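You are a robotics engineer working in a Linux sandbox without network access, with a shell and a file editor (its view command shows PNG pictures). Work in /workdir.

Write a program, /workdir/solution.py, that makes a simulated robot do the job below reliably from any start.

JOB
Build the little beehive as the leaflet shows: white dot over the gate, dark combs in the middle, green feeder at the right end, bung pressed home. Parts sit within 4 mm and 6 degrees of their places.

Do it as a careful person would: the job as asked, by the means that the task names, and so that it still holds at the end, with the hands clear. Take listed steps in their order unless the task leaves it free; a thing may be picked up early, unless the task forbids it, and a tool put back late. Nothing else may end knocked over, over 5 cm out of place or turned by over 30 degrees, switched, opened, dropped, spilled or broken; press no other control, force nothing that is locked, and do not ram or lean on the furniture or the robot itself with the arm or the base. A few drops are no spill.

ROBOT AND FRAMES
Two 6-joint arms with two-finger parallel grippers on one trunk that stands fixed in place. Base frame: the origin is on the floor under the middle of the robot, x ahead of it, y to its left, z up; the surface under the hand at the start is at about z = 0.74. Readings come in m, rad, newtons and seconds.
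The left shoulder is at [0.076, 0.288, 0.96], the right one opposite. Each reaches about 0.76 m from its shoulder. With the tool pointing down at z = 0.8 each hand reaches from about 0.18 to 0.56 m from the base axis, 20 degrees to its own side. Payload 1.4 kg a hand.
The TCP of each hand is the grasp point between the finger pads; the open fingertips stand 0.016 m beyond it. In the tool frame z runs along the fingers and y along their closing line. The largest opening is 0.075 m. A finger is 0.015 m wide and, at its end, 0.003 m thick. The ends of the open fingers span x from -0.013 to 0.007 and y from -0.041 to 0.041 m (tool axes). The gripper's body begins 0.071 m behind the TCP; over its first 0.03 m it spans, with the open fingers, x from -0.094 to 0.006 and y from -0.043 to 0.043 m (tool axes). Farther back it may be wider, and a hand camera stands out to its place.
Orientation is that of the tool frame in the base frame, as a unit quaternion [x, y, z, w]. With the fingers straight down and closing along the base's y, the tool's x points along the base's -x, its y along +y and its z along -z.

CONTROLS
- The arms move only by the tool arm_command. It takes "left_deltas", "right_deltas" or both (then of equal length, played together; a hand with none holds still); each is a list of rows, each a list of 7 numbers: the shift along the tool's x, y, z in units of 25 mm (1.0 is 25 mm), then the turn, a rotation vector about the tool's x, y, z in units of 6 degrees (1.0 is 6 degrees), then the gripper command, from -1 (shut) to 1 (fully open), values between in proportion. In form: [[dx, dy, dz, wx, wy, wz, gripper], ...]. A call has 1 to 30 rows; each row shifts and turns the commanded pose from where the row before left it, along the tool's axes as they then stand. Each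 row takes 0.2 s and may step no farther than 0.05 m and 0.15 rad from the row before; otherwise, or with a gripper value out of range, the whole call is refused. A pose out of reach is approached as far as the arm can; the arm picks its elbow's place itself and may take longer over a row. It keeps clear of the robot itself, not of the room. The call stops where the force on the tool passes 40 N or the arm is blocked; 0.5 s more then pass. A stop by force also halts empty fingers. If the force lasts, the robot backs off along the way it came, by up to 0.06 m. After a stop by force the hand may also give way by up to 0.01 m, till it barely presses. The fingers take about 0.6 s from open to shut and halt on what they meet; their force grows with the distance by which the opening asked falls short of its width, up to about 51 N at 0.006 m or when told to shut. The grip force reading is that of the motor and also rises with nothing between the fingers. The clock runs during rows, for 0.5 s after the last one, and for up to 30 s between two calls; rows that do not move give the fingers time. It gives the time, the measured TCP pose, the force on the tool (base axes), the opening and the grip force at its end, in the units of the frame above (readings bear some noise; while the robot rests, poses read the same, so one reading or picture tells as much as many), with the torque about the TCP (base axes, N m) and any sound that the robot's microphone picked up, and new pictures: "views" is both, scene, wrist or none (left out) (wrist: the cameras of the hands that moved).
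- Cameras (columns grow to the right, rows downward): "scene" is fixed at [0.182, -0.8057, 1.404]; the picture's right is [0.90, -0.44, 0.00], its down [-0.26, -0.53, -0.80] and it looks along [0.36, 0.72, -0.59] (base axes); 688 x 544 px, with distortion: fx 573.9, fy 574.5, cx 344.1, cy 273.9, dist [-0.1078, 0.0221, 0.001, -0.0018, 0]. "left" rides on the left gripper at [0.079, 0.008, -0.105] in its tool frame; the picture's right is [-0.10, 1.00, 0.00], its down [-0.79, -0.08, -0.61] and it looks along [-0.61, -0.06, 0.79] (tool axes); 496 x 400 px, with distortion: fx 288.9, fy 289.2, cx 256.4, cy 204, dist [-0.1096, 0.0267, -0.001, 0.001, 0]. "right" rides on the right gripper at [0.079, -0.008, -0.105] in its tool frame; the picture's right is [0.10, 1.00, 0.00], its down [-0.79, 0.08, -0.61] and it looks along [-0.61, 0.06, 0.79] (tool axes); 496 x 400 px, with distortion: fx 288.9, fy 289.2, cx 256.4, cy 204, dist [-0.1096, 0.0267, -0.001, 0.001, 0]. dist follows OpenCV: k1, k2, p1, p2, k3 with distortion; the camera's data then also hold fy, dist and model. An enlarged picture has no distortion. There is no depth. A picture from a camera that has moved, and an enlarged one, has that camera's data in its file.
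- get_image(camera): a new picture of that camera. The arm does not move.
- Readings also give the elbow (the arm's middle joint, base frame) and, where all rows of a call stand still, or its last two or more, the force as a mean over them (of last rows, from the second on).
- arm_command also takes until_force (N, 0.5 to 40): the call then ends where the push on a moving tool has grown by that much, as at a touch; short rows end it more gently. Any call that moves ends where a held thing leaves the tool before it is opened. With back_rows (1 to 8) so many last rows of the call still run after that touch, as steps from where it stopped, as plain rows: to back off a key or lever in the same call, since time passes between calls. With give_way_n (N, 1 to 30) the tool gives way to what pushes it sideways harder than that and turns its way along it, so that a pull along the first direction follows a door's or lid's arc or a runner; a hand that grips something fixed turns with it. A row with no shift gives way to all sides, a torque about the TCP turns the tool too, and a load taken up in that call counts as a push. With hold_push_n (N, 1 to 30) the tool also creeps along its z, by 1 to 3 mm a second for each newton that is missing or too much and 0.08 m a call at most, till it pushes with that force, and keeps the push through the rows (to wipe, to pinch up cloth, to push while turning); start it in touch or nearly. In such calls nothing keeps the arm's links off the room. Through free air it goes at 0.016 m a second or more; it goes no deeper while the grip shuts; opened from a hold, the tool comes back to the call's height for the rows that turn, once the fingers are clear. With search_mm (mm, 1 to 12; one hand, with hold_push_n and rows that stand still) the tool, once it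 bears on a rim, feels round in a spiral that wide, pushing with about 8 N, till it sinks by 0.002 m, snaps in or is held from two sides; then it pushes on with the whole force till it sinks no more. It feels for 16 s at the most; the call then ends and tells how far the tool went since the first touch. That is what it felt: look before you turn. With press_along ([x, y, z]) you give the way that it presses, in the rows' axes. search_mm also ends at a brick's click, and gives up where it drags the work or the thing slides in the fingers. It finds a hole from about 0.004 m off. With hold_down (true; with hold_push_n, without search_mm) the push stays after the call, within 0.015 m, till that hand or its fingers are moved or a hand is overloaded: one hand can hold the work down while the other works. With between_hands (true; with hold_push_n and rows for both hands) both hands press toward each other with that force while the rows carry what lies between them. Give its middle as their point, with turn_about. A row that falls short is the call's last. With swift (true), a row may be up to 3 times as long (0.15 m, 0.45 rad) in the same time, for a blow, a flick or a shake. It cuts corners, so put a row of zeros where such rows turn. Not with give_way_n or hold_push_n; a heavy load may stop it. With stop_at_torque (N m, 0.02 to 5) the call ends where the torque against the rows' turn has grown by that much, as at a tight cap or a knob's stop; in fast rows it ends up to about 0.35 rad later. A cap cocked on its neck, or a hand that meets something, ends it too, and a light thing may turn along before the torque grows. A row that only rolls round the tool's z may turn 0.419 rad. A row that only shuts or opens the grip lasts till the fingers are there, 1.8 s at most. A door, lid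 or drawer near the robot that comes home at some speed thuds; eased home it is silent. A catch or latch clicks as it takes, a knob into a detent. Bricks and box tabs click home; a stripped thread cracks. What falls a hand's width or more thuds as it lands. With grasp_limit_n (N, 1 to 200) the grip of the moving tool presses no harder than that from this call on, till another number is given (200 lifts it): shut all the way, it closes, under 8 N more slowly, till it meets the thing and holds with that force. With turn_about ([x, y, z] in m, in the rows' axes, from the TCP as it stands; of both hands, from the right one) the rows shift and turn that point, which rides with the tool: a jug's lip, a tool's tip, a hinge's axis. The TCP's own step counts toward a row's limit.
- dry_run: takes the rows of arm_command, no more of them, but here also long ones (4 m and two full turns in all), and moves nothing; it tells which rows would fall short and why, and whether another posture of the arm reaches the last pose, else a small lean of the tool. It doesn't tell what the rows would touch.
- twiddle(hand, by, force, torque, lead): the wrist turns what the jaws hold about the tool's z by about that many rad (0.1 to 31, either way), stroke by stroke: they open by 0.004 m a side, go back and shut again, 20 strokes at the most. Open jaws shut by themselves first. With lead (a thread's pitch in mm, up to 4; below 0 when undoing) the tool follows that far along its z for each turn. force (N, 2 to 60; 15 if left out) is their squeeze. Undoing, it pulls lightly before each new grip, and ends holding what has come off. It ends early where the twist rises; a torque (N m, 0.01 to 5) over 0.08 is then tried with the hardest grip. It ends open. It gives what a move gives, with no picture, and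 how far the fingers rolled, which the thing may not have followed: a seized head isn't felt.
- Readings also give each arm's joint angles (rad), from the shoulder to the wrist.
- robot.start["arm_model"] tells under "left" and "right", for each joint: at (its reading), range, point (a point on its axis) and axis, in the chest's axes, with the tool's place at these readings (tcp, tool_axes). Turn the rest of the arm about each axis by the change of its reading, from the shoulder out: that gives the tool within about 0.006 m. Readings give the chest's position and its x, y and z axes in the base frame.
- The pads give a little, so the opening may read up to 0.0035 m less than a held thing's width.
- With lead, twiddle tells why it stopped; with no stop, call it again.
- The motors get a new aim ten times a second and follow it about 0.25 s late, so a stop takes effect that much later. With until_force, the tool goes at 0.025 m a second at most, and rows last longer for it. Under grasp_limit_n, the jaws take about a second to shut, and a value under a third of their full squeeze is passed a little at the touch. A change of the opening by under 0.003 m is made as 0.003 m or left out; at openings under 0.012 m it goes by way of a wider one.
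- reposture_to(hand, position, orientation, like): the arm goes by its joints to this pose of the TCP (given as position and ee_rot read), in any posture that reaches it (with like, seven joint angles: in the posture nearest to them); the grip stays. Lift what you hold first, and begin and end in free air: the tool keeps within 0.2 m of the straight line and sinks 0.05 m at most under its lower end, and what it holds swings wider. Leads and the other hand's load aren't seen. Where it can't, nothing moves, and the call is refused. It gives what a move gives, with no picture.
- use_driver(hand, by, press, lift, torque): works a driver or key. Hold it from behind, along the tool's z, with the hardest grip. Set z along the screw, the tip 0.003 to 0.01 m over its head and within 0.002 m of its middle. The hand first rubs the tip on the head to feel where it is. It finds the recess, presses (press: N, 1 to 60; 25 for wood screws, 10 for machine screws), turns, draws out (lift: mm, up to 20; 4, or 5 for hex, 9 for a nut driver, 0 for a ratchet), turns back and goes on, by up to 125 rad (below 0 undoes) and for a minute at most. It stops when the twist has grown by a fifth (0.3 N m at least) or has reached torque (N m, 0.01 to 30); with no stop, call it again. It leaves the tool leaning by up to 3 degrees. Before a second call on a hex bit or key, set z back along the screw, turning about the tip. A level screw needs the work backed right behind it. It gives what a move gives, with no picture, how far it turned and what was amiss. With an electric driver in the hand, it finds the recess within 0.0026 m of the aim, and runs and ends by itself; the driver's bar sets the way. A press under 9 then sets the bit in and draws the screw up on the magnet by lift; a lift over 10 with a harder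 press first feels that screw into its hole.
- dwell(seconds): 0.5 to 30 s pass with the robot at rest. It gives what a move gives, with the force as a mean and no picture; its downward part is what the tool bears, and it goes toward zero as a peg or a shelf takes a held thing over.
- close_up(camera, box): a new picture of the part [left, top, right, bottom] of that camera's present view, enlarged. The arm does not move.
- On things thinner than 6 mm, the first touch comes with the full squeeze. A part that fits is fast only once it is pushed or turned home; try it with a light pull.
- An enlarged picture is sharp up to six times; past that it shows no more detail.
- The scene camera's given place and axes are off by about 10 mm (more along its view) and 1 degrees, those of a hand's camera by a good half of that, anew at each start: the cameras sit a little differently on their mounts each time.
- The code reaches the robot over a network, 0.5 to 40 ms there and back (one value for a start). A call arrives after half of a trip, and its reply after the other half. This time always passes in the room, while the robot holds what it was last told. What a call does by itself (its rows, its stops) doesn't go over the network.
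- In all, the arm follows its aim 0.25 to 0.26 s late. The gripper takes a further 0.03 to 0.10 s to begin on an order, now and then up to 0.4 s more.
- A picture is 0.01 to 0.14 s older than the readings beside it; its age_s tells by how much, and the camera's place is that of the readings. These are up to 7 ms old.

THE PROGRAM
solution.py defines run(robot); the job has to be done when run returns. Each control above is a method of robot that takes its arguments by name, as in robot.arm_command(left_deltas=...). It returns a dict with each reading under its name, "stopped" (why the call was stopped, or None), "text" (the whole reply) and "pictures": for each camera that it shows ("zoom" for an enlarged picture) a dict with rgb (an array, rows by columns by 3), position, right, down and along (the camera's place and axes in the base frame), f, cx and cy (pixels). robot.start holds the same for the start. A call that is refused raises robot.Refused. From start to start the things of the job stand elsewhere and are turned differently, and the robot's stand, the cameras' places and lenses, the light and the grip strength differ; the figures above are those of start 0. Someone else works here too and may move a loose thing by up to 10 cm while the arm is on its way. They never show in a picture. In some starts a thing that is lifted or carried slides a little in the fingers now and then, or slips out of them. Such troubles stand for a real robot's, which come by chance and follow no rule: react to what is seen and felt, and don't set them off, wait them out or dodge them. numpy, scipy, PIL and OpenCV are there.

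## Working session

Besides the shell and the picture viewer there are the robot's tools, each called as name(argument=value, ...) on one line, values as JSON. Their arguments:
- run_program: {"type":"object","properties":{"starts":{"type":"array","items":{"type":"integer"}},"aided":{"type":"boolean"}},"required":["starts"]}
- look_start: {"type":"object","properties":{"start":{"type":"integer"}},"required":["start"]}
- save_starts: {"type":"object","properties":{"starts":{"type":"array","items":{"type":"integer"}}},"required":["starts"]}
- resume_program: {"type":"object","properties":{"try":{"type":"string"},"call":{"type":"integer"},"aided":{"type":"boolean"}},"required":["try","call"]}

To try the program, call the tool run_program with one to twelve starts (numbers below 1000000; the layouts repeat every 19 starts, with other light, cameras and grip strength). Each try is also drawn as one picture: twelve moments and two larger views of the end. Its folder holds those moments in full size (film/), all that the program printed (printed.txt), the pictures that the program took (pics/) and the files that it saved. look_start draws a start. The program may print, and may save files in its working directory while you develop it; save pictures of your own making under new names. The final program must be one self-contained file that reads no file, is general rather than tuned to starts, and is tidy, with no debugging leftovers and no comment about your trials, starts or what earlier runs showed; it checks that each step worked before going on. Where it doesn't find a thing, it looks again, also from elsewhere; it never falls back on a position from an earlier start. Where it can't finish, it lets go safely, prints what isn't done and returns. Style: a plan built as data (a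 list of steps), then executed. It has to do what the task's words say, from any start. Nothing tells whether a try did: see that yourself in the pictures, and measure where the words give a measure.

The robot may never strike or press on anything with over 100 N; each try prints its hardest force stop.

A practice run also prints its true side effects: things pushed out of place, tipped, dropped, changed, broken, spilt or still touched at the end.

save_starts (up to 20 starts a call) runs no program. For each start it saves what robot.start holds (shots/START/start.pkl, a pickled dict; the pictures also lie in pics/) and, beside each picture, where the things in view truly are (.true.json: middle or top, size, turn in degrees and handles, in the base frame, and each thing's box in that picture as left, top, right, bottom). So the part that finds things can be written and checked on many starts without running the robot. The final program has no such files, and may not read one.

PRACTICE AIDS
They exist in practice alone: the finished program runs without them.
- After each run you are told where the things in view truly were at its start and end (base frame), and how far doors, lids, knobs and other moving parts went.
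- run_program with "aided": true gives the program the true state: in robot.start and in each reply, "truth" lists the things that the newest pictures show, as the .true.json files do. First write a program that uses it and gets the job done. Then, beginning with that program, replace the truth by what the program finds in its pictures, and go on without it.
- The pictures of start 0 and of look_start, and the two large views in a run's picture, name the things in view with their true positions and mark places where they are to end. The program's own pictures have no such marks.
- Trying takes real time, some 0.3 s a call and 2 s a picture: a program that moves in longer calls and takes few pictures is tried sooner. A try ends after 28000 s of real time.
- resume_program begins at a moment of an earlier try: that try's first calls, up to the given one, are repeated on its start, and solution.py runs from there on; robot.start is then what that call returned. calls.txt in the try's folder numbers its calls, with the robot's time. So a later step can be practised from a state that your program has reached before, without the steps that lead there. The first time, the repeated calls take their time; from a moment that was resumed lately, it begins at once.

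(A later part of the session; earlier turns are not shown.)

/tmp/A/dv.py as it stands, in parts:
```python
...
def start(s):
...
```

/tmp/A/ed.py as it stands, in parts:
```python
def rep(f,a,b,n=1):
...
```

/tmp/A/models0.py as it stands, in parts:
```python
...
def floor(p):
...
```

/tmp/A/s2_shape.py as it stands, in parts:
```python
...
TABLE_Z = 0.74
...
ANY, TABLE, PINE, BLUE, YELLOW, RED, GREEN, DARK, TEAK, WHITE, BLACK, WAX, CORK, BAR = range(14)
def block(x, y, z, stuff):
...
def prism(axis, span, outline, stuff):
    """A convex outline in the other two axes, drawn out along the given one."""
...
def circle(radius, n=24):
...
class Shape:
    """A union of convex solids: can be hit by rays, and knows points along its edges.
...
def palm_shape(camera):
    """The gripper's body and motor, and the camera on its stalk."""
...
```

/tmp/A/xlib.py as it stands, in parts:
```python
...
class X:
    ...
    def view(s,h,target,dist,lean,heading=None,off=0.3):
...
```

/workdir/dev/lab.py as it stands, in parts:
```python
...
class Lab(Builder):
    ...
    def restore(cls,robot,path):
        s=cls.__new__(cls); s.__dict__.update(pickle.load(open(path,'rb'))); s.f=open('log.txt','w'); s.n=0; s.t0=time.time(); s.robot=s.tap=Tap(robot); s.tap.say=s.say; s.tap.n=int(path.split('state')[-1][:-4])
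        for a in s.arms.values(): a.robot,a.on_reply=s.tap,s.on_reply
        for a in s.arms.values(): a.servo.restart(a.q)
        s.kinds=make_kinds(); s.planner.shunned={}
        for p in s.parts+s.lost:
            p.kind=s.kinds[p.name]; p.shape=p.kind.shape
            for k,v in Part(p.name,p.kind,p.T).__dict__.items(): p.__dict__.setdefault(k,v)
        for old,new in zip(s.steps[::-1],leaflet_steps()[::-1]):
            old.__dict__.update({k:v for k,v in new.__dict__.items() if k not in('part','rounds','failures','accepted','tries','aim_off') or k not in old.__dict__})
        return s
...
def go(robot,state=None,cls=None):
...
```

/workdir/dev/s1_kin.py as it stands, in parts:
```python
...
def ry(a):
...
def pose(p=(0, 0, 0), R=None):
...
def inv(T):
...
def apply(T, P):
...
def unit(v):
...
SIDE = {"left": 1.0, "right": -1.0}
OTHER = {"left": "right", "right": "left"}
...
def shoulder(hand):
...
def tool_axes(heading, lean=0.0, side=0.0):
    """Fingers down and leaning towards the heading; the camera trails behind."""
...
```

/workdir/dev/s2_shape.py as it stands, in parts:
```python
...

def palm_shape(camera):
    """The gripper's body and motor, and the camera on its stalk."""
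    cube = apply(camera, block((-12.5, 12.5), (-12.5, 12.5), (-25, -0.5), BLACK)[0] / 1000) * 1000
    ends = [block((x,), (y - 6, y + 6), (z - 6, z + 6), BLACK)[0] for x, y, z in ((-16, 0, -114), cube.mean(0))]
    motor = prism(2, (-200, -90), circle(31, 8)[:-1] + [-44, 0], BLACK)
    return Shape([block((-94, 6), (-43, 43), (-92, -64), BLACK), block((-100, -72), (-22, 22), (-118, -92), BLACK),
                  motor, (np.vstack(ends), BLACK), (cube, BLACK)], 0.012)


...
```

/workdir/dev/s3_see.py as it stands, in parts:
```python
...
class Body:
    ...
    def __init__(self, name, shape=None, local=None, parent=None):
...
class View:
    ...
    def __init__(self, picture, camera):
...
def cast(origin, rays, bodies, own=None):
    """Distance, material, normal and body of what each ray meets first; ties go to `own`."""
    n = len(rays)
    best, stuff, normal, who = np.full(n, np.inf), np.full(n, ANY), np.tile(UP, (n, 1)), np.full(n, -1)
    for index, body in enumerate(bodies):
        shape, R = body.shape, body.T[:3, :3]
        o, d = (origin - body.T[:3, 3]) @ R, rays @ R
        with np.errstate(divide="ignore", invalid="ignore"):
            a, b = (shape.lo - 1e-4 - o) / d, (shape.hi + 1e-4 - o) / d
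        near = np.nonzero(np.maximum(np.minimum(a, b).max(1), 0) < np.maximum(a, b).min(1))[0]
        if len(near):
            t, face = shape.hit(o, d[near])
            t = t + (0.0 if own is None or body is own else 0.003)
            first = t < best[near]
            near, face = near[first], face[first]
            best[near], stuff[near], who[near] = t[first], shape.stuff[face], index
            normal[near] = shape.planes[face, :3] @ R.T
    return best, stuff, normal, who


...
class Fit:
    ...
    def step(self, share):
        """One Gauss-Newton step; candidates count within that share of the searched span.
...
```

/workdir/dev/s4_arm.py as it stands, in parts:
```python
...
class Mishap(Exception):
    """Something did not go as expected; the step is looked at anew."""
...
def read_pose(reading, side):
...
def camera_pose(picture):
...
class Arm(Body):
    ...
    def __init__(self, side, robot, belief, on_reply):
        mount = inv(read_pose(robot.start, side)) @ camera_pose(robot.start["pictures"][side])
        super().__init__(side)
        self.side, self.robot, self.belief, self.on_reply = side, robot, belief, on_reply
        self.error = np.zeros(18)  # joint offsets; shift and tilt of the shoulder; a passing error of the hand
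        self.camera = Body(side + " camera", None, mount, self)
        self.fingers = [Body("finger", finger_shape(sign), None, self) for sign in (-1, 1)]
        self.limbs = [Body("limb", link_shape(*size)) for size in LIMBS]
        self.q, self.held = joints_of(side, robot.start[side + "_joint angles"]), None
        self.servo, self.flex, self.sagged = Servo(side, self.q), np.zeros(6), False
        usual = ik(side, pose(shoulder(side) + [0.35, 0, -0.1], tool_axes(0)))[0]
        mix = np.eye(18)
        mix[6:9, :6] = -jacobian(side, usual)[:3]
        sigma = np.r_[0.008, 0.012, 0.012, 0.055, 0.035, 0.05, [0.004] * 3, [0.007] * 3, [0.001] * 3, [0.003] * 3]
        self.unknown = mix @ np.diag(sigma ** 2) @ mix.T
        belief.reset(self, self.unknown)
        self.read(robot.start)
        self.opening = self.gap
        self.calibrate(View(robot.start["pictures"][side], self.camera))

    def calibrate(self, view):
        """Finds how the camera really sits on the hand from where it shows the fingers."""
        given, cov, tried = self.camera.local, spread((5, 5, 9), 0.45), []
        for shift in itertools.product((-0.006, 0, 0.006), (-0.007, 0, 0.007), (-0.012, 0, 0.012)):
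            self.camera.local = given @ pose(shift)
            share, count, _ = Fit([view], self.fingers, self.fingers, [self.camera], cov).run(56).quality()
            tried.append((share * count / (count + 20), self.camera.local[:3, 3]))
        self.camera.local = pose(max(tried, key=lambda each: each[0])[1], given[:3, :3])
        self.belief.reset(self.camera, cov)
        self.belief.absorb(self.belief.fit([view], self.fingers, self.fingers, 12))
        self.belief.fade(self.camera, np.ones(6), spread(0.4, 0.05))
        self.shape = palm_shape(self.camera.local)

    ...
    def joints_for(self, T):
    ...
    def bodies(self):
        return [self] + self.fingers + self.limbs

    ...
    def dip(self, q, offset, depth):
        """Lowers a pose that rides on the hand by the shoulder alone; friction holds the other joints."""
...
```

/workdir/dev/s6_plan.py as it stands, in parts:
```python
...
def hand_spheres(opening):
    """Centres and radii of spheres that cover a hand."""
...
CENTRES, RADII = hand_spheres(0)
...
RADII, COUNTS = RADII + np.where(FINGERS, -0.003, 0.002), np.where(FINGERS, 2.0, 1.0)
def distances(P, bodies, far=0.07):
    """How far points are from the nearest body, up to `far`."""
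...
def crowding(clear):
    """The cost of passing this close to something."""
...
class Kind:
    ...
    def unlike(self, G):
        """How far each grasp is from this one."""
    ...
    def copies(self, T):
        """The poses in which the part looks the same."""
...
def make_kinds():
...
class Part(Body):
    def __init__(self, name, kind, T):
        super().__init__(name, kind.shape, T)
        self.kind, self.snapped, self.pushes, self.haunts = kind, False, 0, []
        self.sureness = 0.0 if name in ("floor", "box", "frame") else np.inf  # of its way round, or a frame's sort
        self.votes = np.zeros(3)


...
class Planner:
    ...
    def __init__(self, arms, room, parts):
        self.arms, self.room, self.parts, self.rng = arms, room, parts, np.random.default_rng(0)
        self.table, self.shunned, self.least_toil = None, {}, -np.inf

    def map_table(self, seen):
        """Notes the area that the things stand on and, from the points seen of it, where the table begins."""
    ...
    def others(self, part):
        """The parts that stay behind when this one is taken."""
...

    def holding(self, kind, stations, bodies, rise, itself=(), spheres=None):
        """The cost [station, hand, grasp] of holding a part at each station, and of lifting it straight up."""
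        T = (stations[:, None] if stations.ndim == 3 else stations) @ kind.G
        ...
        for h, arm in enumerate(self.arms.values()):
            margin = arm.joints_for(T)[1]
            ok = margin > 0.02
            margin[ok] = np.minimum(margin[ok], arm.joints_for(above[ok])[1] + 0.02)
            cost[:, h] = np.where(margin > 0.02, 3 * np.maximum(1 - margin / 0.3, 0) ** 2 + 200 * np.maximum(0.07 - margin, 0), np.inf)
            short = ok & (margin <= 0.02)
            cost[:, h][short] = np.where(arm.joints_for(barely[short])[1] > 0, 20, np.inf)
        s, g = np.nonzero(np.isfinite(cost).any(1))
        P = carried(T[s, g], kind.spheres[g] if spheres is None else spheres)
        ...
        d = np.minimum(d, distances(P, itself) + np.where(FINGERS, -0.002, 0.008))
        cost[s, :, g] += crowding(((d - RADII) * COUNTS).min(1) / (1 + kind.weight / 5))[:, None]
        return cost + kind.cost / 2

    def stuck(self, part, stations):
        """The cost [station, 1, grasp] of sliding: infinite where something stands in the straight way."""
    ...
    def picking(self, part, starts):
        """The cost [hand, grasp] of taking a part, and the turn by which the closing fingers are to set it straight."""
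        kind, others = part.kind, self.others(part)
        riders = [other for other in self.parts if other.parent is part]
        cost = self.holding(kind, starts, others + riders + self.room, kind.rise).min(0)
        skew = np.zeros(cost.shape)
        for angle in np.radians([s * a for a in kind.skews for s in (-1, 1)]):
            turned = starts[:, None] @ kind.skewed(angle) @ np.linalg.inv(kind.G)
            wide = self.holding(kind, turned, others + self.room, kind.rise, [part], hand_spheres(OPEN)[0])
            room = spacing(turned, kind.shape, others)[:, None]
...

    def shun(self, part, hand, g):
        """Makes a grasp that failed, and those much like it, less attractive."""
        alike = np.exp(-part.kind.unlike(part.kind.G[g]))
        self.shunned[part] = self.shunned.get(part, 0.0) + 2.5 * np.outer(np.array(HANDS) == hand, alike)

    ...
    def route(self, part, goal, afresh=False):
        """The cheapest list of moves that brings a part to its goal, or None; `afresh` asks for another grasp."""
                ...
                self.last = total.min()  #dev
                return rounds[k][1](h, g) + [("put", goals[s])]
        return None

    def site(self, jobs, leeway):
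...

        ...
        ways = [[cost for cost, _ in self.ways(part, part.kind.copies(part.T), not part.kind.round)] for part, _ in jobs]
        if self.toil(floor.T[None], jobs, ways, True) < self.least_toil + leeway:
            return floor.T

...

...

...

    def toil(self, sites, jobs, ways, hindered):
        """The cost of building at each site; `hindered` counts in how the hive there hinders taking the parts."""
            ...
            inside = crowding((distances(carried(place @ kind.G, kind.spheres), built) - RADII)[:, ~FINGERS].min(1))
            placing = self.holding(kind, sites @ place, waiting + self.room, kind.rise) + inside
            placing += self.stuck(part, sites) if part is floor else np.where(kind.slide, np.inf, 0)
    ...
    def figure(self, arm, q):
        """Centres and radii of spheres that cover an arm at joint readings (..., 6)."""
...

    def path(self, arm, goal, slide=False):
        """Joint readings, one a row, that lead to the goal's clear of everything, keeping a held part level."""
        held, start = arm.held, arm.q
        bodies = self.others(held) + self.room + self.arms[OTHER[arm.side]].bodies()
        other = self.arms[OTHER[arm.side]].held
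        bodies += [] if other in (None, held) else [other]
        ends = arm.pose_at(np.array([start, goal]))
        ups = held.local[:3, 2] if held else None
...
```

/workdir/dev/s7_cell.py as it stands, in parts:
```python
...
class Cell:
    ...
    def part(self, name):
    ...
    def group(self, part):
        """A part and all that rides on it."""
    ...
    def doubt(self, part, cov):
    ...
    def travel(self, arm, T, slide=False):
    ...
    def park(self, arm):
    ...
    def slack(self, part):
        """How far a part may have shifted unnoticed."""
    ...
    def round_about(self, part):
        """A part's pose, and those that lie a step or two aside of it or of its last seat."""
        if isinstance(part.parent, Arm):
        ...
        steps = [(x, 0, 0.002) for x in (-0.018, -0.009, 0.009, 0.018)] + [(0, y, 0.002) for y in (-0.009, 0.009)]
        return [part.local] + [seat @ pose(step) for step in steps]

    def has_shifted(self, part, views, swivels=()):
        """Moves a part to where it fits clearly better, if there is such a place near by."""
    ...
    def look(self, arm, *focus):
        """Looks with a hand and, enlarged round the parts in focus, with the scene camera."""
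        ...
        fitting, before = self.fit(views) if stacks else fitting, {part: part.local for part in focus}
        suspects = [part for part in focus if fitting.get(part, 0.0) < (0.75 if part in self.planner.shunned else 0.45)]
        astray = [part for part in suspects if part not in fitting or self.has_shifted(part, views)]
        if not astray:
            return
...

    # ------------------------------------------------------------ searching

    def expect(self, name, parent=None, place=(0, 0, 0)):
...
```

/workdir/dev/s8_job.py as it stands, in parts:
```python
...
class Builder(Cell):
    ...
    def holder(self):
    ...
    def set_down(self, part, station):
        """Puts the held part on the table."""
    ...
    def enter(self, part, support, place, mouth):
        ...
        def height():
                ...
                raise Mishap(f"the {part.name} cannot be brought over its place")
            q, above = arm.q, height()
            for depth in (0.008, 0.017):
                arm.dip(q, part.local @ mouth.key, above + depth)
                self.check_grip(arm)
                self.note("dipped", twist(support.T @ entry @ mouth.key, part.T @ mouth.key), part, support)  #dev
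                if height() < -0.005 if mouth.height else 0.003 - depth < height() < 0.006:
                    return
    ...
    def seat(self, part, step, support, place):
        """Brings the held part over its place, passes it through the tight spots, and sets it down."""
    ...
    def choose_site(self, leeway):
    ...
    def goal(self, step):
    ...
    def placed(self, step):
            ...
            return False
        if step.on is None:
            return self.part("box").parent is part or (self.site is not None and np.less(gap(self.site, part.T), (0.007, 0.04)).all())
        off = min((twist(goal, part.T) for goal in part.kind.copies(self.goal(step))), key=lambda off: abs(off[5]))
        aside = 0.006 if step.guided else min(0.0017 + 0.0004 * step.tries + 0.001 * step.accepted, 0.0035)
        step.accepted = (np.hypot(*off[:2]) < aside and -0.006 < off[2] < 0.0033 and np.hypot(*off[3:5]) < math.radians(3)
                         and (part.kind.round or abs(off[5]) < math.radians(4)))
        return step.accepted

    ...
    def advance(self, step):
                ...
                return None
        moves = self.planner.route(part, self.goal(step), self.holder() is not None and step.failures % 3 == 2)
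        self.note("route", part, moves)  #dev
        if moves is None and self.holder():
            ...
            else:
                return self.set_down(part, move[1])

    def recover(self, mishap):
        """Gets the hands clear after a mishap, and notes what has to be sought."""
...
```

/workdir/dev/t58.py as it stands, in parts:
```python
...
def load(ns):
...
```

View /tmp/s.png

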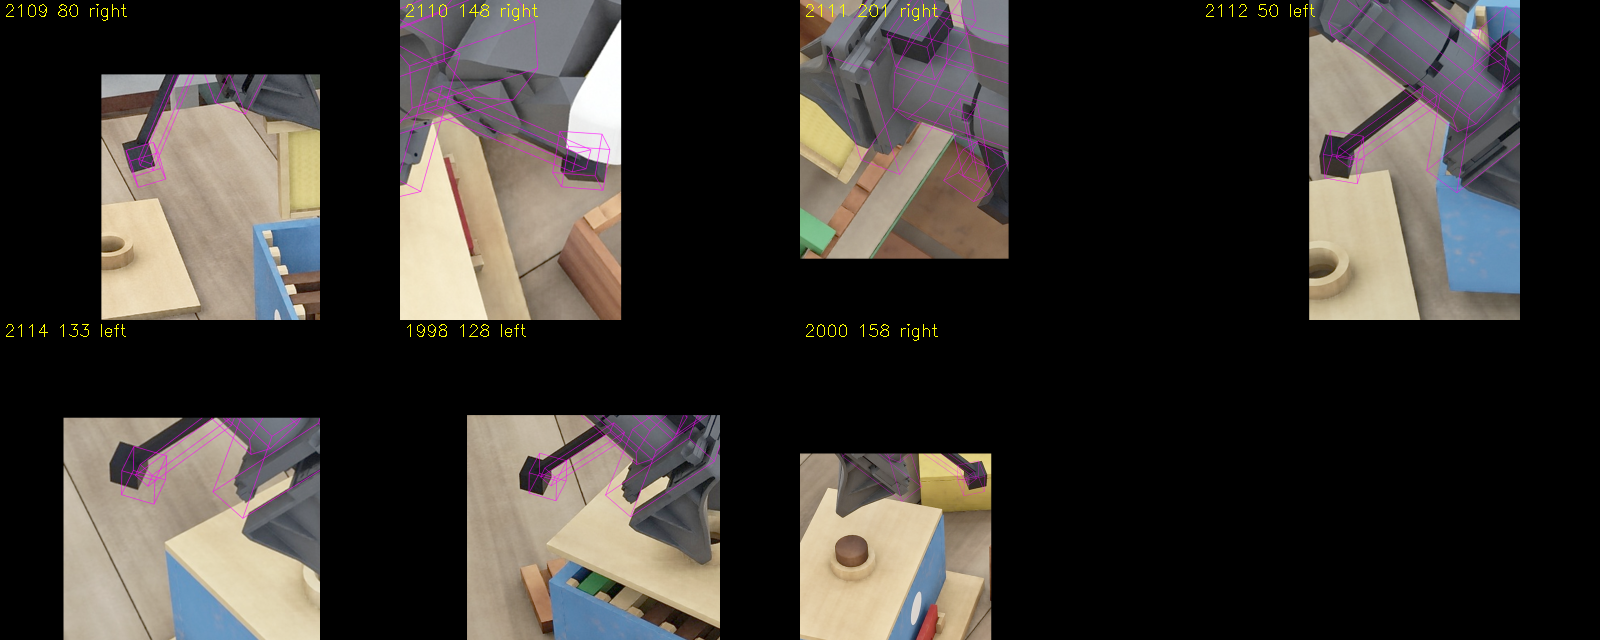

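```bash
cd /workdir/dev; cat > /tmp/a5.py <<'E'
from lab import *
for s in range(0,8):
    st=pickle.load(open(f'/workdir/shots/{s}/start.pkl','rb'))
    print([ (inv(read_pose(st,h))@camera_pose(st['pictures'][h]))[:3,[3,2]].T.ravel().round(4)*1000 for h in SIDE])
E
PYTHONPATH=.:$PYTHONPATH python3 /tmp/a5.py; sed -n 1,75p s2_shape.py; cat s5_find.py; cat fake.py | head -60
```

```text
[array([  80.2,    6.9, -104.6, -608.5,  -59.9,  791.3]), array([  78.9,   -7.7, -104.6, -609.4,   58.6,  790.7])]
[array([  79.8,    8.4, -104.6, -610.1,  -58.3,  790.2]), array([  79.2,   -8.3, -104.7, -609.8,   60.3,  790.3])]
[array([  79.2,    8.8, -104.6, -609.5,  -58.5,  790.6]), array([  80.1,   -8.2, -104.5, -609.8,   61.8,  790.1])]
[array([  80.3,    8.4, -104.7, -609.2,  -57.9,  790.9]), array([  79.3,   -8.5, -104.8, -608.8,   61.9,  790.9])]
[array([  78.1,    8.8, -104.5, -610.4,  -59.3,  789.9]), array([  79.7,   -7.4, -104.6, -609.6,   59.8,  790.4])]
[array([  79.1,    7.2, -104.3, -610.2,  -59.2,  790. ]), array([  79.2,   -7.4, -104.6, -611.4,   60.9,  789. ])]
[array([  79.7,    6.9, -104.7, -609.1,  -60.9,  790.7]), array([  78.5,   -8. , -104.8, -609.4,   60.8,  790.5])]
[array([  80.1,    7.9, -105. , -609. ,  -60.6,  790.8]), array([  78.8,   -8. , -104.5, -608.7,   59. ,  791.2])]
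from s1_kin import *  #dev
from scipy.spatial import ConvexHull

# ---------------------------------------------------------------- solid models (mm)

TABLE_Z = 0.74
RACK_SLOTS = 41 * (np.arange(6) - 2.5)
ANY, TABLE, PINE, BLUE, YELLOW, RED, GREEN, DARK, TEAK, WHITE, BLACK, WAX, CORK, BAR = range(14)


def block(x, y, z, stuff):
    return np.array([[i, j, k] for i in x for j in y for k in z], float), stuff


def prism(axis, span, outline, stuff):
    """A convex outline in the other two axes, drawn out along the given one."""
    return np.array([np.insert(np.array(p, float), axis, s) for s in span for p in outline]), stuff


def circle(radius, n=24):
    a = 2 * math.pi * np.arange(n + 1) / n
    return radius * np.c_[np.cos(a), np.sin(a)]


def mirrored(solids, axis):
    flip = np.where(np.arange(3) == axis, -1.0, 1.0)
    return solids + [(v * flip, stuff) for v, stuff in solids]


class Shape:
    """A union of convex solids: can be hit by rays, and knows points along its edges.

    A solid is its corners with one material, or with one for the faces across each axis.
    """

    def __init__(self, solids, spacing=0.0015):
        self.verts = np.vstack([v for v, _ in solids]) / 1000
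        planes, owner, edges, first = [], [], [], 0
        for index, (v, _) in enumerate(solids):
            v = v / 1000
            faces = ConvexHull(v).equations
            faces = faces[np.unique(np.round(faces, 5) + 0.0, axis=0, return_index=True)[1]]
            on = np.abs(v @ faces[:, :3].T + faces[:, 3]) < 1e-7
            for i, j in zip(*np.nonzero(np.triu(on.astype(int) @ on.T.astype(int), 1) >= 2)):
                a, b = np.nonzero(on[i] & on[j])[0][:2]
                edges.append((first + i, first + j, len(owner) + a, len(owner) + b))
            planes.append(faces)
            owner += [index] * len(faces)
            first += len(v)
        self.planes, self.owner = np.vstack(planes), np.array(owner)
        self.starts = np.nonzero(np.diff(self.owner, prepend=-1))[0]
        self.stuff = np.array([np.broadcast_to(stuff, 3) for _, stuff in solids])[self.owner, np.abs(self.planes[:, :3]).argmax(1)]
        self.lo, self.hi = self.verts.min(0), self.verts.max(0)
        self.centre, self.radius = (self.lo + self.hi) / 2, np.linalg.norm(self.hi - self.lo) / 2
        self.corners = block(*zip(self.lo, self.hi), ANY)[0]
        self.edges = np.array(edges)
        start = self.verts[self.edges[:, 0]]
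        along = self.verts[self.edges[:, 1]] - start
        count = np.maximum(1, (np.linalg.norm(along, axis=1) / spacing).astype(int))
        edge = np.repeat(np.arange(len(edges)), count)
        part = np.concatenate([(np.arange(n) + 0.5) / n for n in count])
        points = start[edge] + part[:, None] * along[edge]
        normals = self.planes[self.edges[edge, 2:], :3]
        keep = self.depth(points + 5e-5 * normals.sum(1)) > 0
        self.edge, self.part, self.points = edge[keep], part[keep], points[keep]
        self.normals, self.tangent = normals[keep], unit(along)[self.edge]
        turn = np.abs(unit(along) @ unit(along).T)
        joined = np.linalg.norm(self.verts[self.edges[:, :2]][:, None, :, None] - self.verts[self.edges[:, :2]][:, None], axis=-1) < 1e-6
        curved = (joined.any((2, 3)) & (turn > 0.93) & (turn < 0.995)).any(1)
        self.to_end = (np.minimum(part, 1 - part) * np.linalg.norm(along, axis=1)[edge] + curved[edge])[keep]
        self.spacing = spacing

    def depth(self, P):
        """Roughly the distance of points from the shape; negative inside."""
        d = P @ self.planes[:, :3].T + self.planes[:, 3]
from s4_arm import *  #dev

# ---------------------------------------------------------------- searching pictures by colour

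# Lit and shaded looks of each material beside the table: log(red/green), log(blue/green), log(green), and their spreads.
LOOKS = np.array([
    (TABLE, 0, 0, -0.03, 0.05, 0.06, 0.25), (TABLE, -0.03, 0.02, -0.5, 0.06, 0.07, 0.25),
    (PINE, -0.03, -0.07, 0.46, 0.06, 0.07, 0.14), (PINE, 0.04, -0.2, 0, 0.06, 0.07, 0.3),
    (CORK, 0.08, -0.22, -0.2, 0.08, 0.08, 0.4), (BLUE, -0.6, 0.5, -0.05, 0.13, 0.13, 0.6),
    (YELLOW, -0.06, -0.43, 0.5, 0.07, 0.1, 0.2), (YELLOW, 0.03, -0.65, 0.05, 0.08, 0.12, 0.35),
    (RED, 1.05, 0.05, -1, 0.25, 0.15, 0.5), (GREEN, -0.79, -0.25, 0.29, 0.15, 0.12, 0.3),
    (GREEN, -0.6, -0.3, -0.7, 0.2, 0.15, 0.7), (DARK, 0.22, -0.03, -0.66, 0.08, 0.08, 0.25),
    (DARK, 0.26, -0.18, -1.5, 0.15, 0.15, 0.45), (TEAK, 0.28, -0.2, -0.3, 0.09, 0.07, 0.35),
    (WHITE, -0.14, 0.19, 0.5, 0.07, 0.08, 0.28), (WAX, 0.12, -0.56, -0.6, 0.1, 0.15, 0.55),
    (ANY, -0.32, 0.19, -0.2, 0.06, 0.05, 0.5)])
MIDDLE, REACH = np.array([0.64, 0.05]), np.array([0.4, 0.66])  # the area in which things may stand


def pixels(lo, hi, step):
    return np.stack(np.meshgrid(np.arange(lo[0], hi[0], step), np.arange(lo[1], hi[1], step)), -1)


def on_table(eye, rays):
    return eye + rays * ((TABLE_Z - eye[2]) / np.minimum(rays[:, 2:], -0.02))


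class Colours:
    """Which material each pixel of a view shows, and where the known things leave that unexplained."""
    STEP = 2

    def __init__(self, view, clutter):
        self.view, self.stance, self.eye = view, view.camera.T, view.camera.T[:3, 3]
        uv = pixels((0, 0), view.size, self.STEP)
        self.size, self.uv = uv.shape[:2], uv.reshape(-1, 2)
        rays, colour = view.rays(self.uv), view.soft[::self.STEP, ::self.STEP].reshape(-1, 3)
        hidden = cast(self.eye, rays, clutter)[0].reshape(self.size).astype(np.float32)
        self.hidden = cv2.erode(hidden, np.ones((5, 5))).ravel()
        xy = on_table(self.eye, rays)[:, :2]
        bare = (np.abs(xy - MIDDLE) < REACH - 0.1).all(1) & np.isinf(self.hidden) & (suits(tones(colour), TABLE) > 0.6)
        c = np.log(colour + 12) - np.log((np.median(colour[bare], 0) if bare.sum() > 300 else [138, 120, 97]) + np.array(12))
        c = np.c_[c[:, 0] - c[:, 1], c[:, 2] - c[:, 1], c[:, 1]]
        like = np.zeros((BAR + 1, len(c)), np.float32)
        for stuff, *look in LOOKS:
            like[int(stuff)] = np.maximum(like[int(stuff)], np.exp(-0.5 * (((c - look[:3]) / look[3:]) ** 2).sum(1)))
        self.like = like / (like.max(0) + 0.02)
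        self.like[BAR] = self.like[[PINE, GREEN, DARK]].max(0)
        self.like[ANY] = 0.4
        top = cv2.erode((self.like[TABLE] > 0.8).reshape(self.size).astype(np.uint8), np.ones((4, 4))).ravel() > 0
        top &= (np.abs(xy - MIDDLE) < REACH + 0.08).all(1)
        self.table = np.r_[xy[top], MIDDLE + 0.05 * np.eye(3, 2)]
        self.rim = ConvexHull(self.table).equations

    def explain(self, known):
        """Counts what the known bodies cover as explained, but for where their colours are wrong."""
        self.eye = self.view.camera.T[:3, 3]
        t, stuff, _, _ = cast(self.eye, self.view.rays(self.uv), known)
        self.near = np.minimum(t + 0.01, self.hidden)
        self.gain = self.like - np.maximum(self.like[stuff, np.arange(len(t))], 0.4)
        self.gain[ANY], self.gain[TABLE] = 0.0, 0.6 * np.where(np.isinf(t), self.gain[TABLE], 0.0)

    def lookup(self, P):
        """The pixels of points (..., 3), and whether they are in sight."""
        uv, z = self.view.project(P)
        cell = np.clip(np.rint(uv / self.STEP).astype(int), 0, np.array(self.size[::-1]) - 1)
        index = cell[..., 1] * self.size[1] + cell[..., 0]
        return index, self.view.inside(uv, 0) & (z > 0.02) & (np.linalg.norm(P - self.eye, axis=-1) < self.near[index])

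    def rate(self, P, stuff):
        """For points (..., n, 3): how much better their materials suit the picture than what is known."""
        index, seen = self.lookup(P)
        return self.gain[stuff, index] * seen

    def template(self, group, T):
        """Points that the view would show of a body with its riders at a pose, and of the table round them.

        Gives the points, their materials and the area that each stands for.
        """
        group[0].T = T
        corners = np.vstack([apply(body.T, body.shape.corners) for body in group])
        axes = np.linalg.svd([corners.mean(0) - self.eye])[2]
        Q = (corners - self.eye) @ axes.T
        lo, hi = (Q[:, 1:] / Q[:, :1]).min(0), (Q[:, 1:] / Q[:, :1]).max(0)
        step = math.sqrt(np.prod(hi - lo)) / 22
        grid = pixels(lo - 3 * step, hi + 3 * step, step)
        rays = unit(np.insert(grid.reshape(-1, 2), 0, 1.0, axis=1) @ axes) * np.sign(Q[0, 0])
        t, stuff, _, who = cast(self.eye, rays, group)
        near = cv2.dilate((who >= 0).reshape(grid.shape[:2]).astype(np.uint8), np.ones((5, 5))).ravel() > 0
        P = np.where((who >= 0)[:, None], self.eye + np.minimum(t, 9)[:, None] * rays, on_table(self.eye, rays))
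        return P[near], np.where(who >= 0, stuff, TABLE)[near], (step * Q[:, 0].mean()) ** 2

    def score(self, group):
        """The mean gain over what is in sight of a body and its riders, and the share that is in sight."""
        P, stuff, _ = self.template(group, group[0].T)
        seen = self.lookup(P[stuff > TABLE])[1]
        return self.rate(P, stuff).sum() / max(seen.sum(), 1), seen.sum() / max(len(seen), 1)

    def candidates(self, group, rest, turns, centre, reach, count=3):
        """The likeliest poses, with their gains, of a body that stands as `rest` does within reach of a point."""
        step = max(0.008, group[0].shape.radius / 9)
        grid = np.pad(pixels(centre - reach, centre + reach, step).reshape(-1, 2), ((0, 0), (0, 1)))
        uv, z = self.view.project(grid + TABLE_Z * UP)
        beyond = (grid[:, :2] @ self.rim[:, :2].T + self.rim[:, 2]).max(1)
        grid = grid[self.view.inside(uv, 0) & (z > 0.05) & (beyond < 5 * step)]
        if not len(grid):
            return []

        def gains(at, yaw, shifts, most):
            P, stuff, area = self.template(group, flat(*at, yaw) @ rest)
            few = np.random.default_rng(0).permutation(len(P))[:most]
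            return area * len(P) * self.rate(P[few] + shifts[:, None], stuff[few]).mean(1)

        yaws = np.arange(0, 2 * math.pi / turns - 0.01, math.radians(20))
        rough, tiles = np.zeros((len(yaws), len(grid))), (grid - grid.min(0)) // (0.28, 0.45, 1) @ (1, 10, 0)
        for tile in tiles == np.unique(tiles)[:, None]:
            middle = grid[tile].mean(0)
            rough[:, tile] = [gains(middle, yaw, grid[tile] - middle, 170) for yaw in yaws]
        found, near = [], np.pad(pixels((-2, -2), (2.1, 2.1), 0.5).reshape(-1, 2), ((0, 0), (0, 1))) * step
        for _ in range(count):
            k, peak = np.unravel_index(rough.argmax(), rough.shape)
            if rough[k, peak] <= 0:
                break
            rough[:, np.linalg.norm(grid - grid[peak], axis=1) < 4 * step] = 0
            turned = yaws[k] + np.radians([-16, -8, 0, 8, 16])
            fine = np.array([gains(grid[peak], yaw, near, 600) for yaw in turned])
            k, best = np.unravel_index(fine.argmax(), fine.shape)
            found.append((fine.max(), flat(*(grid[peak] + near[best]), turned[k]) @ rest))
        return sorted(found, key=lambda option: -option[0])
# kinematic stand-in: no pictures, friction dead band
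from lab import *
from dv import start
import sys
class Ref(Exception): pass
class Fake:
    Refused=Ref
    def __init__(s,st):
        s.start=st; s.q={h:joints_of(h,st[h+'_joint angles']) for h in SIDE}; s.cmd={h:fk(h,s.q[h]) for h in SIDE}; s.gap={h:.075 for h in SIDE}; s.t=0; s.cell=None
    def arm_command(s,**k):
        for h in SIDE:
            a=s.cell.arms[h]
            for row in k.get(h+'_deltas',[]):
                assert np.linalg.norm(row[:3])<=2 and np.linalg.norm(row[3:6])*math.radians(6)<=.15
                s.cmd[h]=s.cmd[h]@nudge(np.r_[np.array(row[:3])*.025,np.array(row[3:6])*math.radians(6)]); aim=ik(h,s.cmd[h])[0]
                if a.held: aim=aim-a.effort(s.q[h],(a.servo.x[30]>0)*a.held.kind.weight*UP)
                f=np.array([5,17,15,12,10,11])/1e3; s.q[h]=np.clip(s.q[h],aim-f,aim+f); s.t+=.2
                s.gap[h]=(row[6]+1)/2*.075 if row[6]>-1 else s.cell.width
        r={'stopped':None,'time_s':s.t,'heard':'snap' if s.cell.pressing else ''}
        for h in SIDE:
            q=s.q[h]; g=-SIDE[h]; T=fk(h,q)
            r.update({h+'_joint angles':[g*q[0],q[1],0,q[2],q[3],g*q[4]+math.pi/2,g*q[5]],h+'_position':T[:3,3],h+'_ee_rot':Rotation.from_matrix(T[:3,:3]).as_quat(),h+'_finger_gap':s.gap[h]})
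        return r
class Blind(Lab):
    pressing=False; width=0
    def look(s,*a,**k): pass
    def keep(s): pass
    def calibrate(s): pass
    def name_frames(s): pass
    def close_on(s,arm,part,g,G): s.width=part.kind.width[g]; super().close_on(arm,part,g,G)
    def press_home(s,part): s.pressing=True; super().press_home(part); s.pressing=False
    def seat(s,part,step,support,place): super().seat(part,step,support,place); part.local=place
    def add(c,name,T,parent=None):
        p=c.expect(name); c.lost.remove(p); c.parts.append(p); p.parent=parent; p.T=T; p.sureness=np.inf
def make(n):
    st,T=start(n); f=Fake(st); c=f.cell=Blind(f); c.f=open(f'/tmp/fake{n}.txt','w'); c.snaps=[]; c.lost.clear()
    for t in sorted(T,key=lambda t:t['name'] not in('frame rack','gate block')):
        if t['name'] in NM and t['name']!='leaflet':
            k=NM[t['name']]; c.add(k,flat(*t['centre'][:2],t['foot_top_z'][0],math.radians(t['yaw'])),c.part('rack') if k in('comb','foundation','feeder') else c.part('gate block') if k=='gate' else None)
    c.add('leaflet',pickle.load(open('/tmp/leaf.pkl','rb'))[n])
    return c
if __name__=='__main__':
  import os; os.chdir('/tmp')
  for n in eval(sys.argv[1]):
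    t=time.time()
    try:
        c=make(n)
        c.build(); c.finish()
        print(n,'ok',[s.name for s in c.steps if not c.done(s)],c.tap.n,round(time.time()-t),flush=True)
    except Exception: print(n,traceback.format_exc()[-900:])
```

```bash
cd /workdir/dev; cat > /tmp/e1.py <<'E'
from ed import rep
rep('s2_shape.py','''def palm_shape(camera):
    """The gripper's body and motor, and the camera on its stalk."""
    cube = apply(camera, block((-12.5, 12.5), (-12.5, 12.5), (-25, -0.5), BLACK)[0] / 1000) * 1000
    ends = [block((x,), (y - 6, y + 6), (z - 6, z + 6), BLACK)[0] for x, y, z in ((-16, 0, -114), cube.mean(0))]
    motor = prism(2, (-200, -90), circle(31, 8)[:-1] + [-44, 0], BLACK)
    return Shape([block((-94, 6), (-43, 43), (-92, -64), BLACK), block((-100, -72), (-22, 22), (-118, -92), BLACK),
                  motor, (np.vstack(ends), BLACK), (cube, BLACK)], 0.012)
''','''def palm_shape():
    """The gripper's body and motor."""
    motor = prism(2, (-200, -90), circle(31, 8)[:-1] + [-44, 0], BLACK)
    return Shape([block((-94, 6), (-43, 43), (-92, -64), BLACK), block((-100, -72), (-22, 22), (-118, -92), BLACK), motor], 0.012)


def camera_shape(mount, lens):
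    """A hand camera's housing and stalk in the axes of its lens, from both poses on the hand."""
    cube = apply(mount, block((-12.5, 12.5), (-12.5, 12.5), (-27, -1), BLACK)[0] / 1000) * 1000
    ends = [block((x,), (y - 6, y + 6), (z - 6, z + 6), BLACK)[0] for x, y, z in ((-16, 0, -120), cube.mean(0))]
    return Shape([(apply(inv(lens), P / 1000) * 1000, BLACK) for P in (np.vstack(ends), cube)], 0.012)
''')
rep('s4_arm.py','super().__init__(side)\n','super().__init__(side, palm_shape())\n')
rep('s4_arm.py','self.shape = palm_shape(self.camera.local)','self.camera.shape = camera_shape(given, self.camera.local)')
rep('s4_arm.py','return [self] + self.fingers + self.limbs','return [self, self.camera] + self.fingers + self.limbs')
rep('s3_see.py','''ties go to `own`."""''','''ties go to `own`. No camera sees itself."""''')
rep('s3_see.py','''        if len(near):
            t, face''','''        if len(near) and o.any():
            t, face''')
# dips
rep('s8_job.py','''            q, above = arm.q, height()
            for depth in (0.008, 0.017):
                arm.dip(q, part.local @ mouth.key, above + depth)
''','''            q, above = arm.q, height()
            for depth in (0.008, 0.017):
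                deep_enough = min(-0.0065, height() - 0.003)
                arm.dip(q, part.local @ mouth.key, above + depth)
''')
rep('s8_job.py','if height() < -0.005 if mouth.height','if height() < deep_enough if mouth.height')
# anchored
rep('s7_cell.py','''        suspects = [part for part in focus if fitting.get(part, 0.0) < (0.75 if part in self.planner.shunned else 0.45)]
        astray = [part for part in suspects if part not in fitting or self.has_shifted(part, views)]
''','''        suspects = [part for part in focus if fitting.get(part, 0.0) < (0.75 if part.troubled else 0.45)]
        sandwiched = [part for part in suspects if part.parent in fitting and len(self.group(part)) > 1]
        astray = [part for part in suspects if part not in [*fitting, *sandwiched] or self.has_shifted(part, views)]
''')
rep('s6_plan.py','self.kind, self.snapped, self.pushes, self.haunts = kind, False, 0, []','self.kind, self.snapped, self.pushes, self.haunts, self.troubled = kind, False, 0, [], False')
rep('s6_plan.py','''        alike = np.exp(-part.kind.unlike(part.kind.G[g]))
''','''        alike, part.troubled = np.exp(-part.kind.unlike(part.kind.G[g])), True
''')
rep('s7_cell.py','''        """A part's pose, and those that lie a step or two aside of it or of its last seat."""''','''        """A part's pose, and those a step or two aside of it or of its last seat; a gate may also hang by one end."""''')
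rep('s7_cell.py','''        return [part.local] + [seat @ pose(step) for step in steps]
''','''        hanging = [seat @ pose((0, 0, 0.009), ry(tilt)) for tilt in (-0.26, 0.26) if part.name == "gate"]
        return [part.local] + [seat @ pose(step) for step in steps] + hanging
''')
rep('s7_cell.py','''    # ------------------------------------------------------------ searching
''','''    def inspect(self, part):
        """Has the free hands look from aside at a part that gave trouble."""
        part.troubled = True
        self.doubt(part, 0.1 * self.slack(part))
        for arm in self.arms.values():
            if not arm.held:
                self.park(self.arms[OTHER[arm.side]])
                with contextlib.suppress(Mishap):
                    self.travel(arm, self.planner.vantage(arm, part))
                self.look(arm, part)
                self.park(arm)

    # ------------------------------------------------------------ searching
''')
rep('s6_plan.py','''    def path(self, arm, goal, slide=False):
        """Joint readings, one a row, that lead to the goal's clear of everything, keeping a held part level."""
        held, start = arm.held, arm.q
        bodies = self.others(held) + self.room + self.arms[OTHER[arm.side]].bodies()
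        other = self.arms[OTHER[arm.side]].held
        bodies += [] if other in (None, held) else [other]
''','''    def obstacles(self, arm):
        other = self.arms[OTHER[arm.side]]
        return self.others(arm.held) + self.room + other.bodies() + ([] if other.held is None else [other.held])

    def vantage(self, arm, part):
        """A pose from which a hand's camera has a part's broad side in plain view."""
        shape, bodies = part.shape, self.obstacles(arm)
        target, corners = apply(part.T, shape.centre), apply(part.T, shape.corners)
        at = shoulder(arm.side) + [(r * math.cos(a), r * math.sin(a), z) for a in np.radians(range(-75, 76, 15))
                                   for r in (0.25, 0.33, 0.41, 0.5) for z in (-0.09, -0.02, 0.05, 0.12)]
        T = np.array([pose(p, tool_axes(math.atan2(y, x), np.clip(math.acos(-z) - 0.17, 0, 1.25)))
                      for p, (x, y, z) in zip(at, unit(target - at))])
        q, margin = arm.joints_for(T)
        P, radii = self.figure(arm, q)
        T = T[(margin > 0.1) & ((distances(P, bodies) - radii).min(1) > 0.05)]
        if not len(T):
            raise Mishap(f"no view of the {part.name}")
        eyes, screens = (T @ arm.camera.local)[:, :3, 3], [body for body in bodies if body is not part]
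        hidden = [(cast(eye, unit(corners - eye), screens)[0] < np.linalg.norm(corners - eye, axis=1) - 0.01).mean() for eye in eyes]
        facing = np.abs(unit(target - eyes) @ part.T[:3, (shape.hi - shape.lo)[:2].argmin()])
        return T[(np.linalg.norm(target - eyes, axis=1) / 0.3 - 1.5 * facing + 3 * np.array(hidden)).argmin()]

    def path(self, arm, goal, slide=False):
        """Joint readings, one a row, that lead to the goal's clear of everything, keeping a held part level."""
        held, start, bodies = arm.held, arm.q, self.obstacles(arm)
''')
rep('s8_job.py','''        if step.on is None:
            self.choose_site(2 * step.rounds)
            if self.placed(step):
                return None
''','''        if step.on is None:
            self.choose_site(2 * step.rounds)
        elif step.tries or step.failures:
            self.inspect(part)
        if self.placed(step):
            return None
''')
rep('s8_job.py','''            else:
                return self.set_down(part, move[1])
''','''            else:
                self.site = self.site if step.on else None
                return self.set_down(part, move[1])
''')
# spare reach and daring
rep('s6_plan.py','''    def holding(self, kind, stations, bodies, rise, itself=(), spheres=None):
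        """The cost [station, hand, grasp] of holding a part at each station, and of lifting it straight up."""''','''    def holding(self, kind, stations, bodies, rise, itself=(), spheres=None, spare=0.07):
        """The cost [station, hand, grasp] of holding a part at each station, and of lifting it straight up.

        It rises steeply where a joint has less than `spare` (rad) left.
        """''')
rep('s6_plan.py','''            margin = arm.joints_for(T)[1]
            ok = margin > 0.02
            margin[ok] = np.minimum(margin[ok], arm.joints_for(above[ok])[1] + 0.02)
            cost[:, h] = np.where(margin > 0.02, 3 * np.maximum(1 - margin / 0.3, 0) ** 2 + 200 * np.maximum(0.07 - margin, 0), np.inf)
            short = ok & (margin <= 0.02)
            cost[:, h][short] = np.where(arm.joints_for(barely[short])[1] > 0, 20, np.inf)
''','''            margin, least = arm.joints_for(T)[1], -0.01 if self.daring else 0.02
            ok = margin > least
            margin[ok] = np.minimum(margin[ok], arm.joints_for(above[ok])[1] + 0.02)
            cost[:, h] = np.where(margin > least, 3 * np.maximum(1 - margin / 0.3, 0) ** 2 + 200 * np.maximum(spare - margin, 0), np.inf)
            short = ok & (margin <= least)
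            cost[:, h][short] = np.where(arm.joints_for(barely[short])[1] > least - 0.02, 6 + 200 * spare, np.inf)
''')
rep('s6_plan.py','''crowding(((d - RADII) * COUNTS).min(1) / (1 + kind.weight / 5))[:, None]''','''crowding(((d - RADII) * COUNTS).min(1) / (1 + kind.weight / 5) + 0.003 * self.daring)[:, None]''')
rep('s6_plan.py','''        self.table, self.shunned, self.least_toil = None, {}, -np.inf
''','''        self.table, self.shunned, self.least_toil = None, {}, -np.inf
        self.daring = False  # whether to make do with the last of the arms' reach, and with less room
''')
rep('s6_plan.py','''        if self.toil(floor.T[None], jobs, ways, True) < self.least_toil + leeway:''','''        if self.toil(floor.T[None], jobs, ways, True, 0.08) < self.least_toil + leeway:''')
rep('s6_plan.py','''    def toil(self, sites, jobs, ways, hindered):''','''    def toil(self, sites, jobs, ways, hindered, spare=0.12):''')
rep('s6_plan.py','''waiting + self.room, kind.rise) + inside''','''waiting + self.room, kind.rise, spare=spare) + inside''')
rep('s8_job.py','''        moves = self.planner.route(part, self.goal(step), self.holder() is not None and step.failures % 3 == 2)
''','''        moves = self.planner.route(part, self.goal(step), self.holder() is not None and step.failures % 3 == 2)
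''')
rep('s6_plan.py','''        kind, others = part.kind, self.others(part)
        goals = kind.copies(goal)
        placing = self.holding(kind, goals, others + self.room, kind.rise, spheres=hand_spheres(kind.width.max())[0])
        placing += np.where(kind.slide & (goal[2, 3] > TABLE_Z + 0.005), np.inf, 0)
        placing += self.stuck(part, goals)
        for far in (False, True):
            rounds''','''        kind, others, goals, moves = part.kind, self.others(part), part.kind.copies(goal), None
        for far, self.daring in ((False, False), (True, False), (True, True)):
            placing = self.holding(kind, goals, others + self.room, kind.rise, spheres=hand_spheres(kind.width.max())[0])
            placing += np.where(kind.slide & (goal[2, 3] > TABLE_Z + 0.005), np.inf, 0)
            placing += self.stuck(part, goals)
            rounds''')
rep('s6_plan.py','''                return rounds[k][1](h, g) + [("put", goals[s])]
        return None
''','''                moves = rounds[k][1](h, g) + [("put", goals[s])]
                break
        self.daring = False
        return moves
''')
rep('lab.py','''        s.kinds=make_kinds(); s.planner.shunned={}
''','''        s.kinds=make_kinds(); s.planner.shunned={}; s.planner.daring=False
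        for h,a in s.arms.items():
            a.shape=palm_shape(); a.camera.shape=a.camera.shape or camera_shape(pose((.0795,SIDE[h]*.008,-.1046),a.camera.local[:3,:3]),a.camera.local)
''')
E
PYTHONPATH=.:$PYTHONPATH python3 /tmp/e1.py; grep -n "def ry\|def pose\|def tool_axes" -A4 s1_kin.py; grep -n "self.site" s8_job.py; cat t57.py
```

```text
25:def ry(a):
26-    return rot([0, a, 0])
27-
28-
29-def rz(a):
--
33:def pose(p=(0, 0, 0), R=None):
34-    T = np.eye(4)
35-    T[:3, 3] = p
36-    if R is not None:
37-        T[:3, :3] = R
--
166:def tool_axes(heading, lean=0.0, side=0.0):
167-    """Fingers down and leaning towards the heading; the camera trails behind."""
168-    return rz(heading) @ ry(math.pi - lean) @ rx(side)
59:        self.steps, self.site, self.sliding, self.grasp, self.taken = steps, None, False, None, None
311:        self.site = self.planner.site(jobs, leeway)
312:        self.note("site", self.site[:2, 3] * 1000, math.degrees(yaw_of(self.site)), self.planner.detail)  #dev
313:        self.watch(np.r_[TABLE_TOP, apply(self.site, self.kinds["box"].skin * (1, 1, 1.8))])
316:        return self.site if step.on is None else self.part(step.on).T @ step.place
323:            return self.part("box").parent is part or (self.site is not None and np.less(gap(self.site, part.T), (0.007, 0.04)).all())
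375:                self.site = self.site if step.on else None
# routes for all layouts, assuming perfect execution
from fake import *
import os; os.chdir('/tmp')
for n in eval(sys.argv[1]):
    c=make(n); mt=c.planner.map_table; mt(np.array([[0.3,0]]*5)); c.planner.map_table=lambda x:0; c.prepare(); c.choose_site(0); o=f'{n} {fm(c.site)}'
    for s in c.steps:
        if c.placed(s): continue
        r=c.planner.route(s.part,c.goal(s))
        o+=f' | {s.name[:3]} '+(re.sub(r'\[[^]]*\]|\([^)]*\)','',show(s.part,r))+f'{c.planner.last:.0f}' if r else 'NONE') if (re:=__import__('re')) else 0
        T=c.goal(s); s.part.parent=c.part(s.on) if s.on else None; s.part.T=T
    print(o,flush=True)
```

```bash
cd /workdir/dev; ls ../runs/039_start2111/state*.pkl | xargs -n1 basename | tr '\n' ' '; cat > ../solution.py <<'E'
import sys; sys.path.insert(0,'/workdir/dev')
from lab import *
class L(Lab):
    def due(s):
        d=super().due()
        return d if d and d.name in ('gate',) else None
def run(robot):
    go(robot,'/workdir/runs/039_start2111/state78.pkl',L)
E
export OMP_NUM_THREADS=1 OPENBLAS_NUM_THREADS=1; (python3 t57.py "range(19)" > /tmp/t57.txt 2>&1 &)
```

```text
state101.pkl state125.pkl state149.pkl state172.pkl state199.pkl state223.pkl state253.pkl state277.pkl state300.pkl state323.pkl state34.pkl state346.pkl state379.pkl state394.pkl state422.pkl state455.pkl state485.pkl state519.pkl state53.pkl state553.pkl state585.pkl state609.pkl state638.pkl state649.pkl state662.pkl state671.pkl state711.pkl state78.pkl 
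```

resume_program(try="039_start2111", call=78, aided=true)

```text
start 2111: the program ran to its end; ended at 328 s after 66 calls; force stops 0; side effects: none; picture: runs/040_start2111/film.png
truly, at the start (base frame, m): hive floor middle [0.616, 0.057, 0.758], turned -80.0 degrees; entrance gate middle [0.412, 0.152, 0.765], turned -94.0 degrees; hive box middle [0.713, 0.446, 0.795], turned -137.0 degrees; foundation frame middle [0.404, -0.167, 0.797], turned -91.0 degrees; foundation frame middle [0.402, -0.29, 0.797], turned -91.0 degrees; comb frame middle [0.404, -0.208, 0.797], turned -91.0 degrees; comb frame middle [0.401, -0.372, 0.797], turned -91.0 degrees; foundation frame middle [0.402, -0.331, 0.797], turned -91.0 degrees; frame feeder middle [0.403, -0.249, 0.797], turned -91.0 degrees; crown board middle [0.471, 0.355, 0.752], turned -98.0 degrees; hive roof middle [0.619, -0.284, 0.785], turned -94.0 degrees; cork bung middle [0.368, -0.006, 0.755], turned -134.0 degrees; gate block middle [0.412, 0.152, 0.748], turned -94.0 degrees; frame rack middle [0.403, -0.27, 0.789], turned -91.0 degrees
truly, at the end (base frame, m): hive floor middle [0.546, -0.003, 0.758], turned 165.0 degrees; entrance gate middle [0.563, 0.062, 0.778], turned -15.0 degrees; hive box middle [0.713, 0.446, 0.795], turned -137.0 degrees; foundation frame middle [0.404, -0.167, 0.797], turned -91.0 degrees; foundation frame middle [0.402, -0.29, 0.797], turned -91.0 degrees; comb frame middle [0.404, -0.208, 0.797], turned -91.0 degrees; comb frame middle [0.401, -0.372, 0.797], turned -91.0 degrees; foundation frame middle [0.402, -0.331, 0.797], turned -91.0 degrees; frame feeder middle [0.403, -0.249, 0.797], turned -91.0 degrees; crown board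 middle [0.471, 0.355, 0.752], turned -98.0 degrees; hive roof middle [0.619, -0.284, 0.785], turned -94.0 degrees; cork bung middle [0.368, -0.006, 0.755], turned -134.0 degrees; frame rack middle [0.403, -0.27, 0.789], turned -91.0 degrees; gate block middle [0.412, 0.152, 0.748], turned -94.0 degrees
Not done: box, comb, comb, foundation, foundation, foundation, feeder, crown board, bung, roof
```

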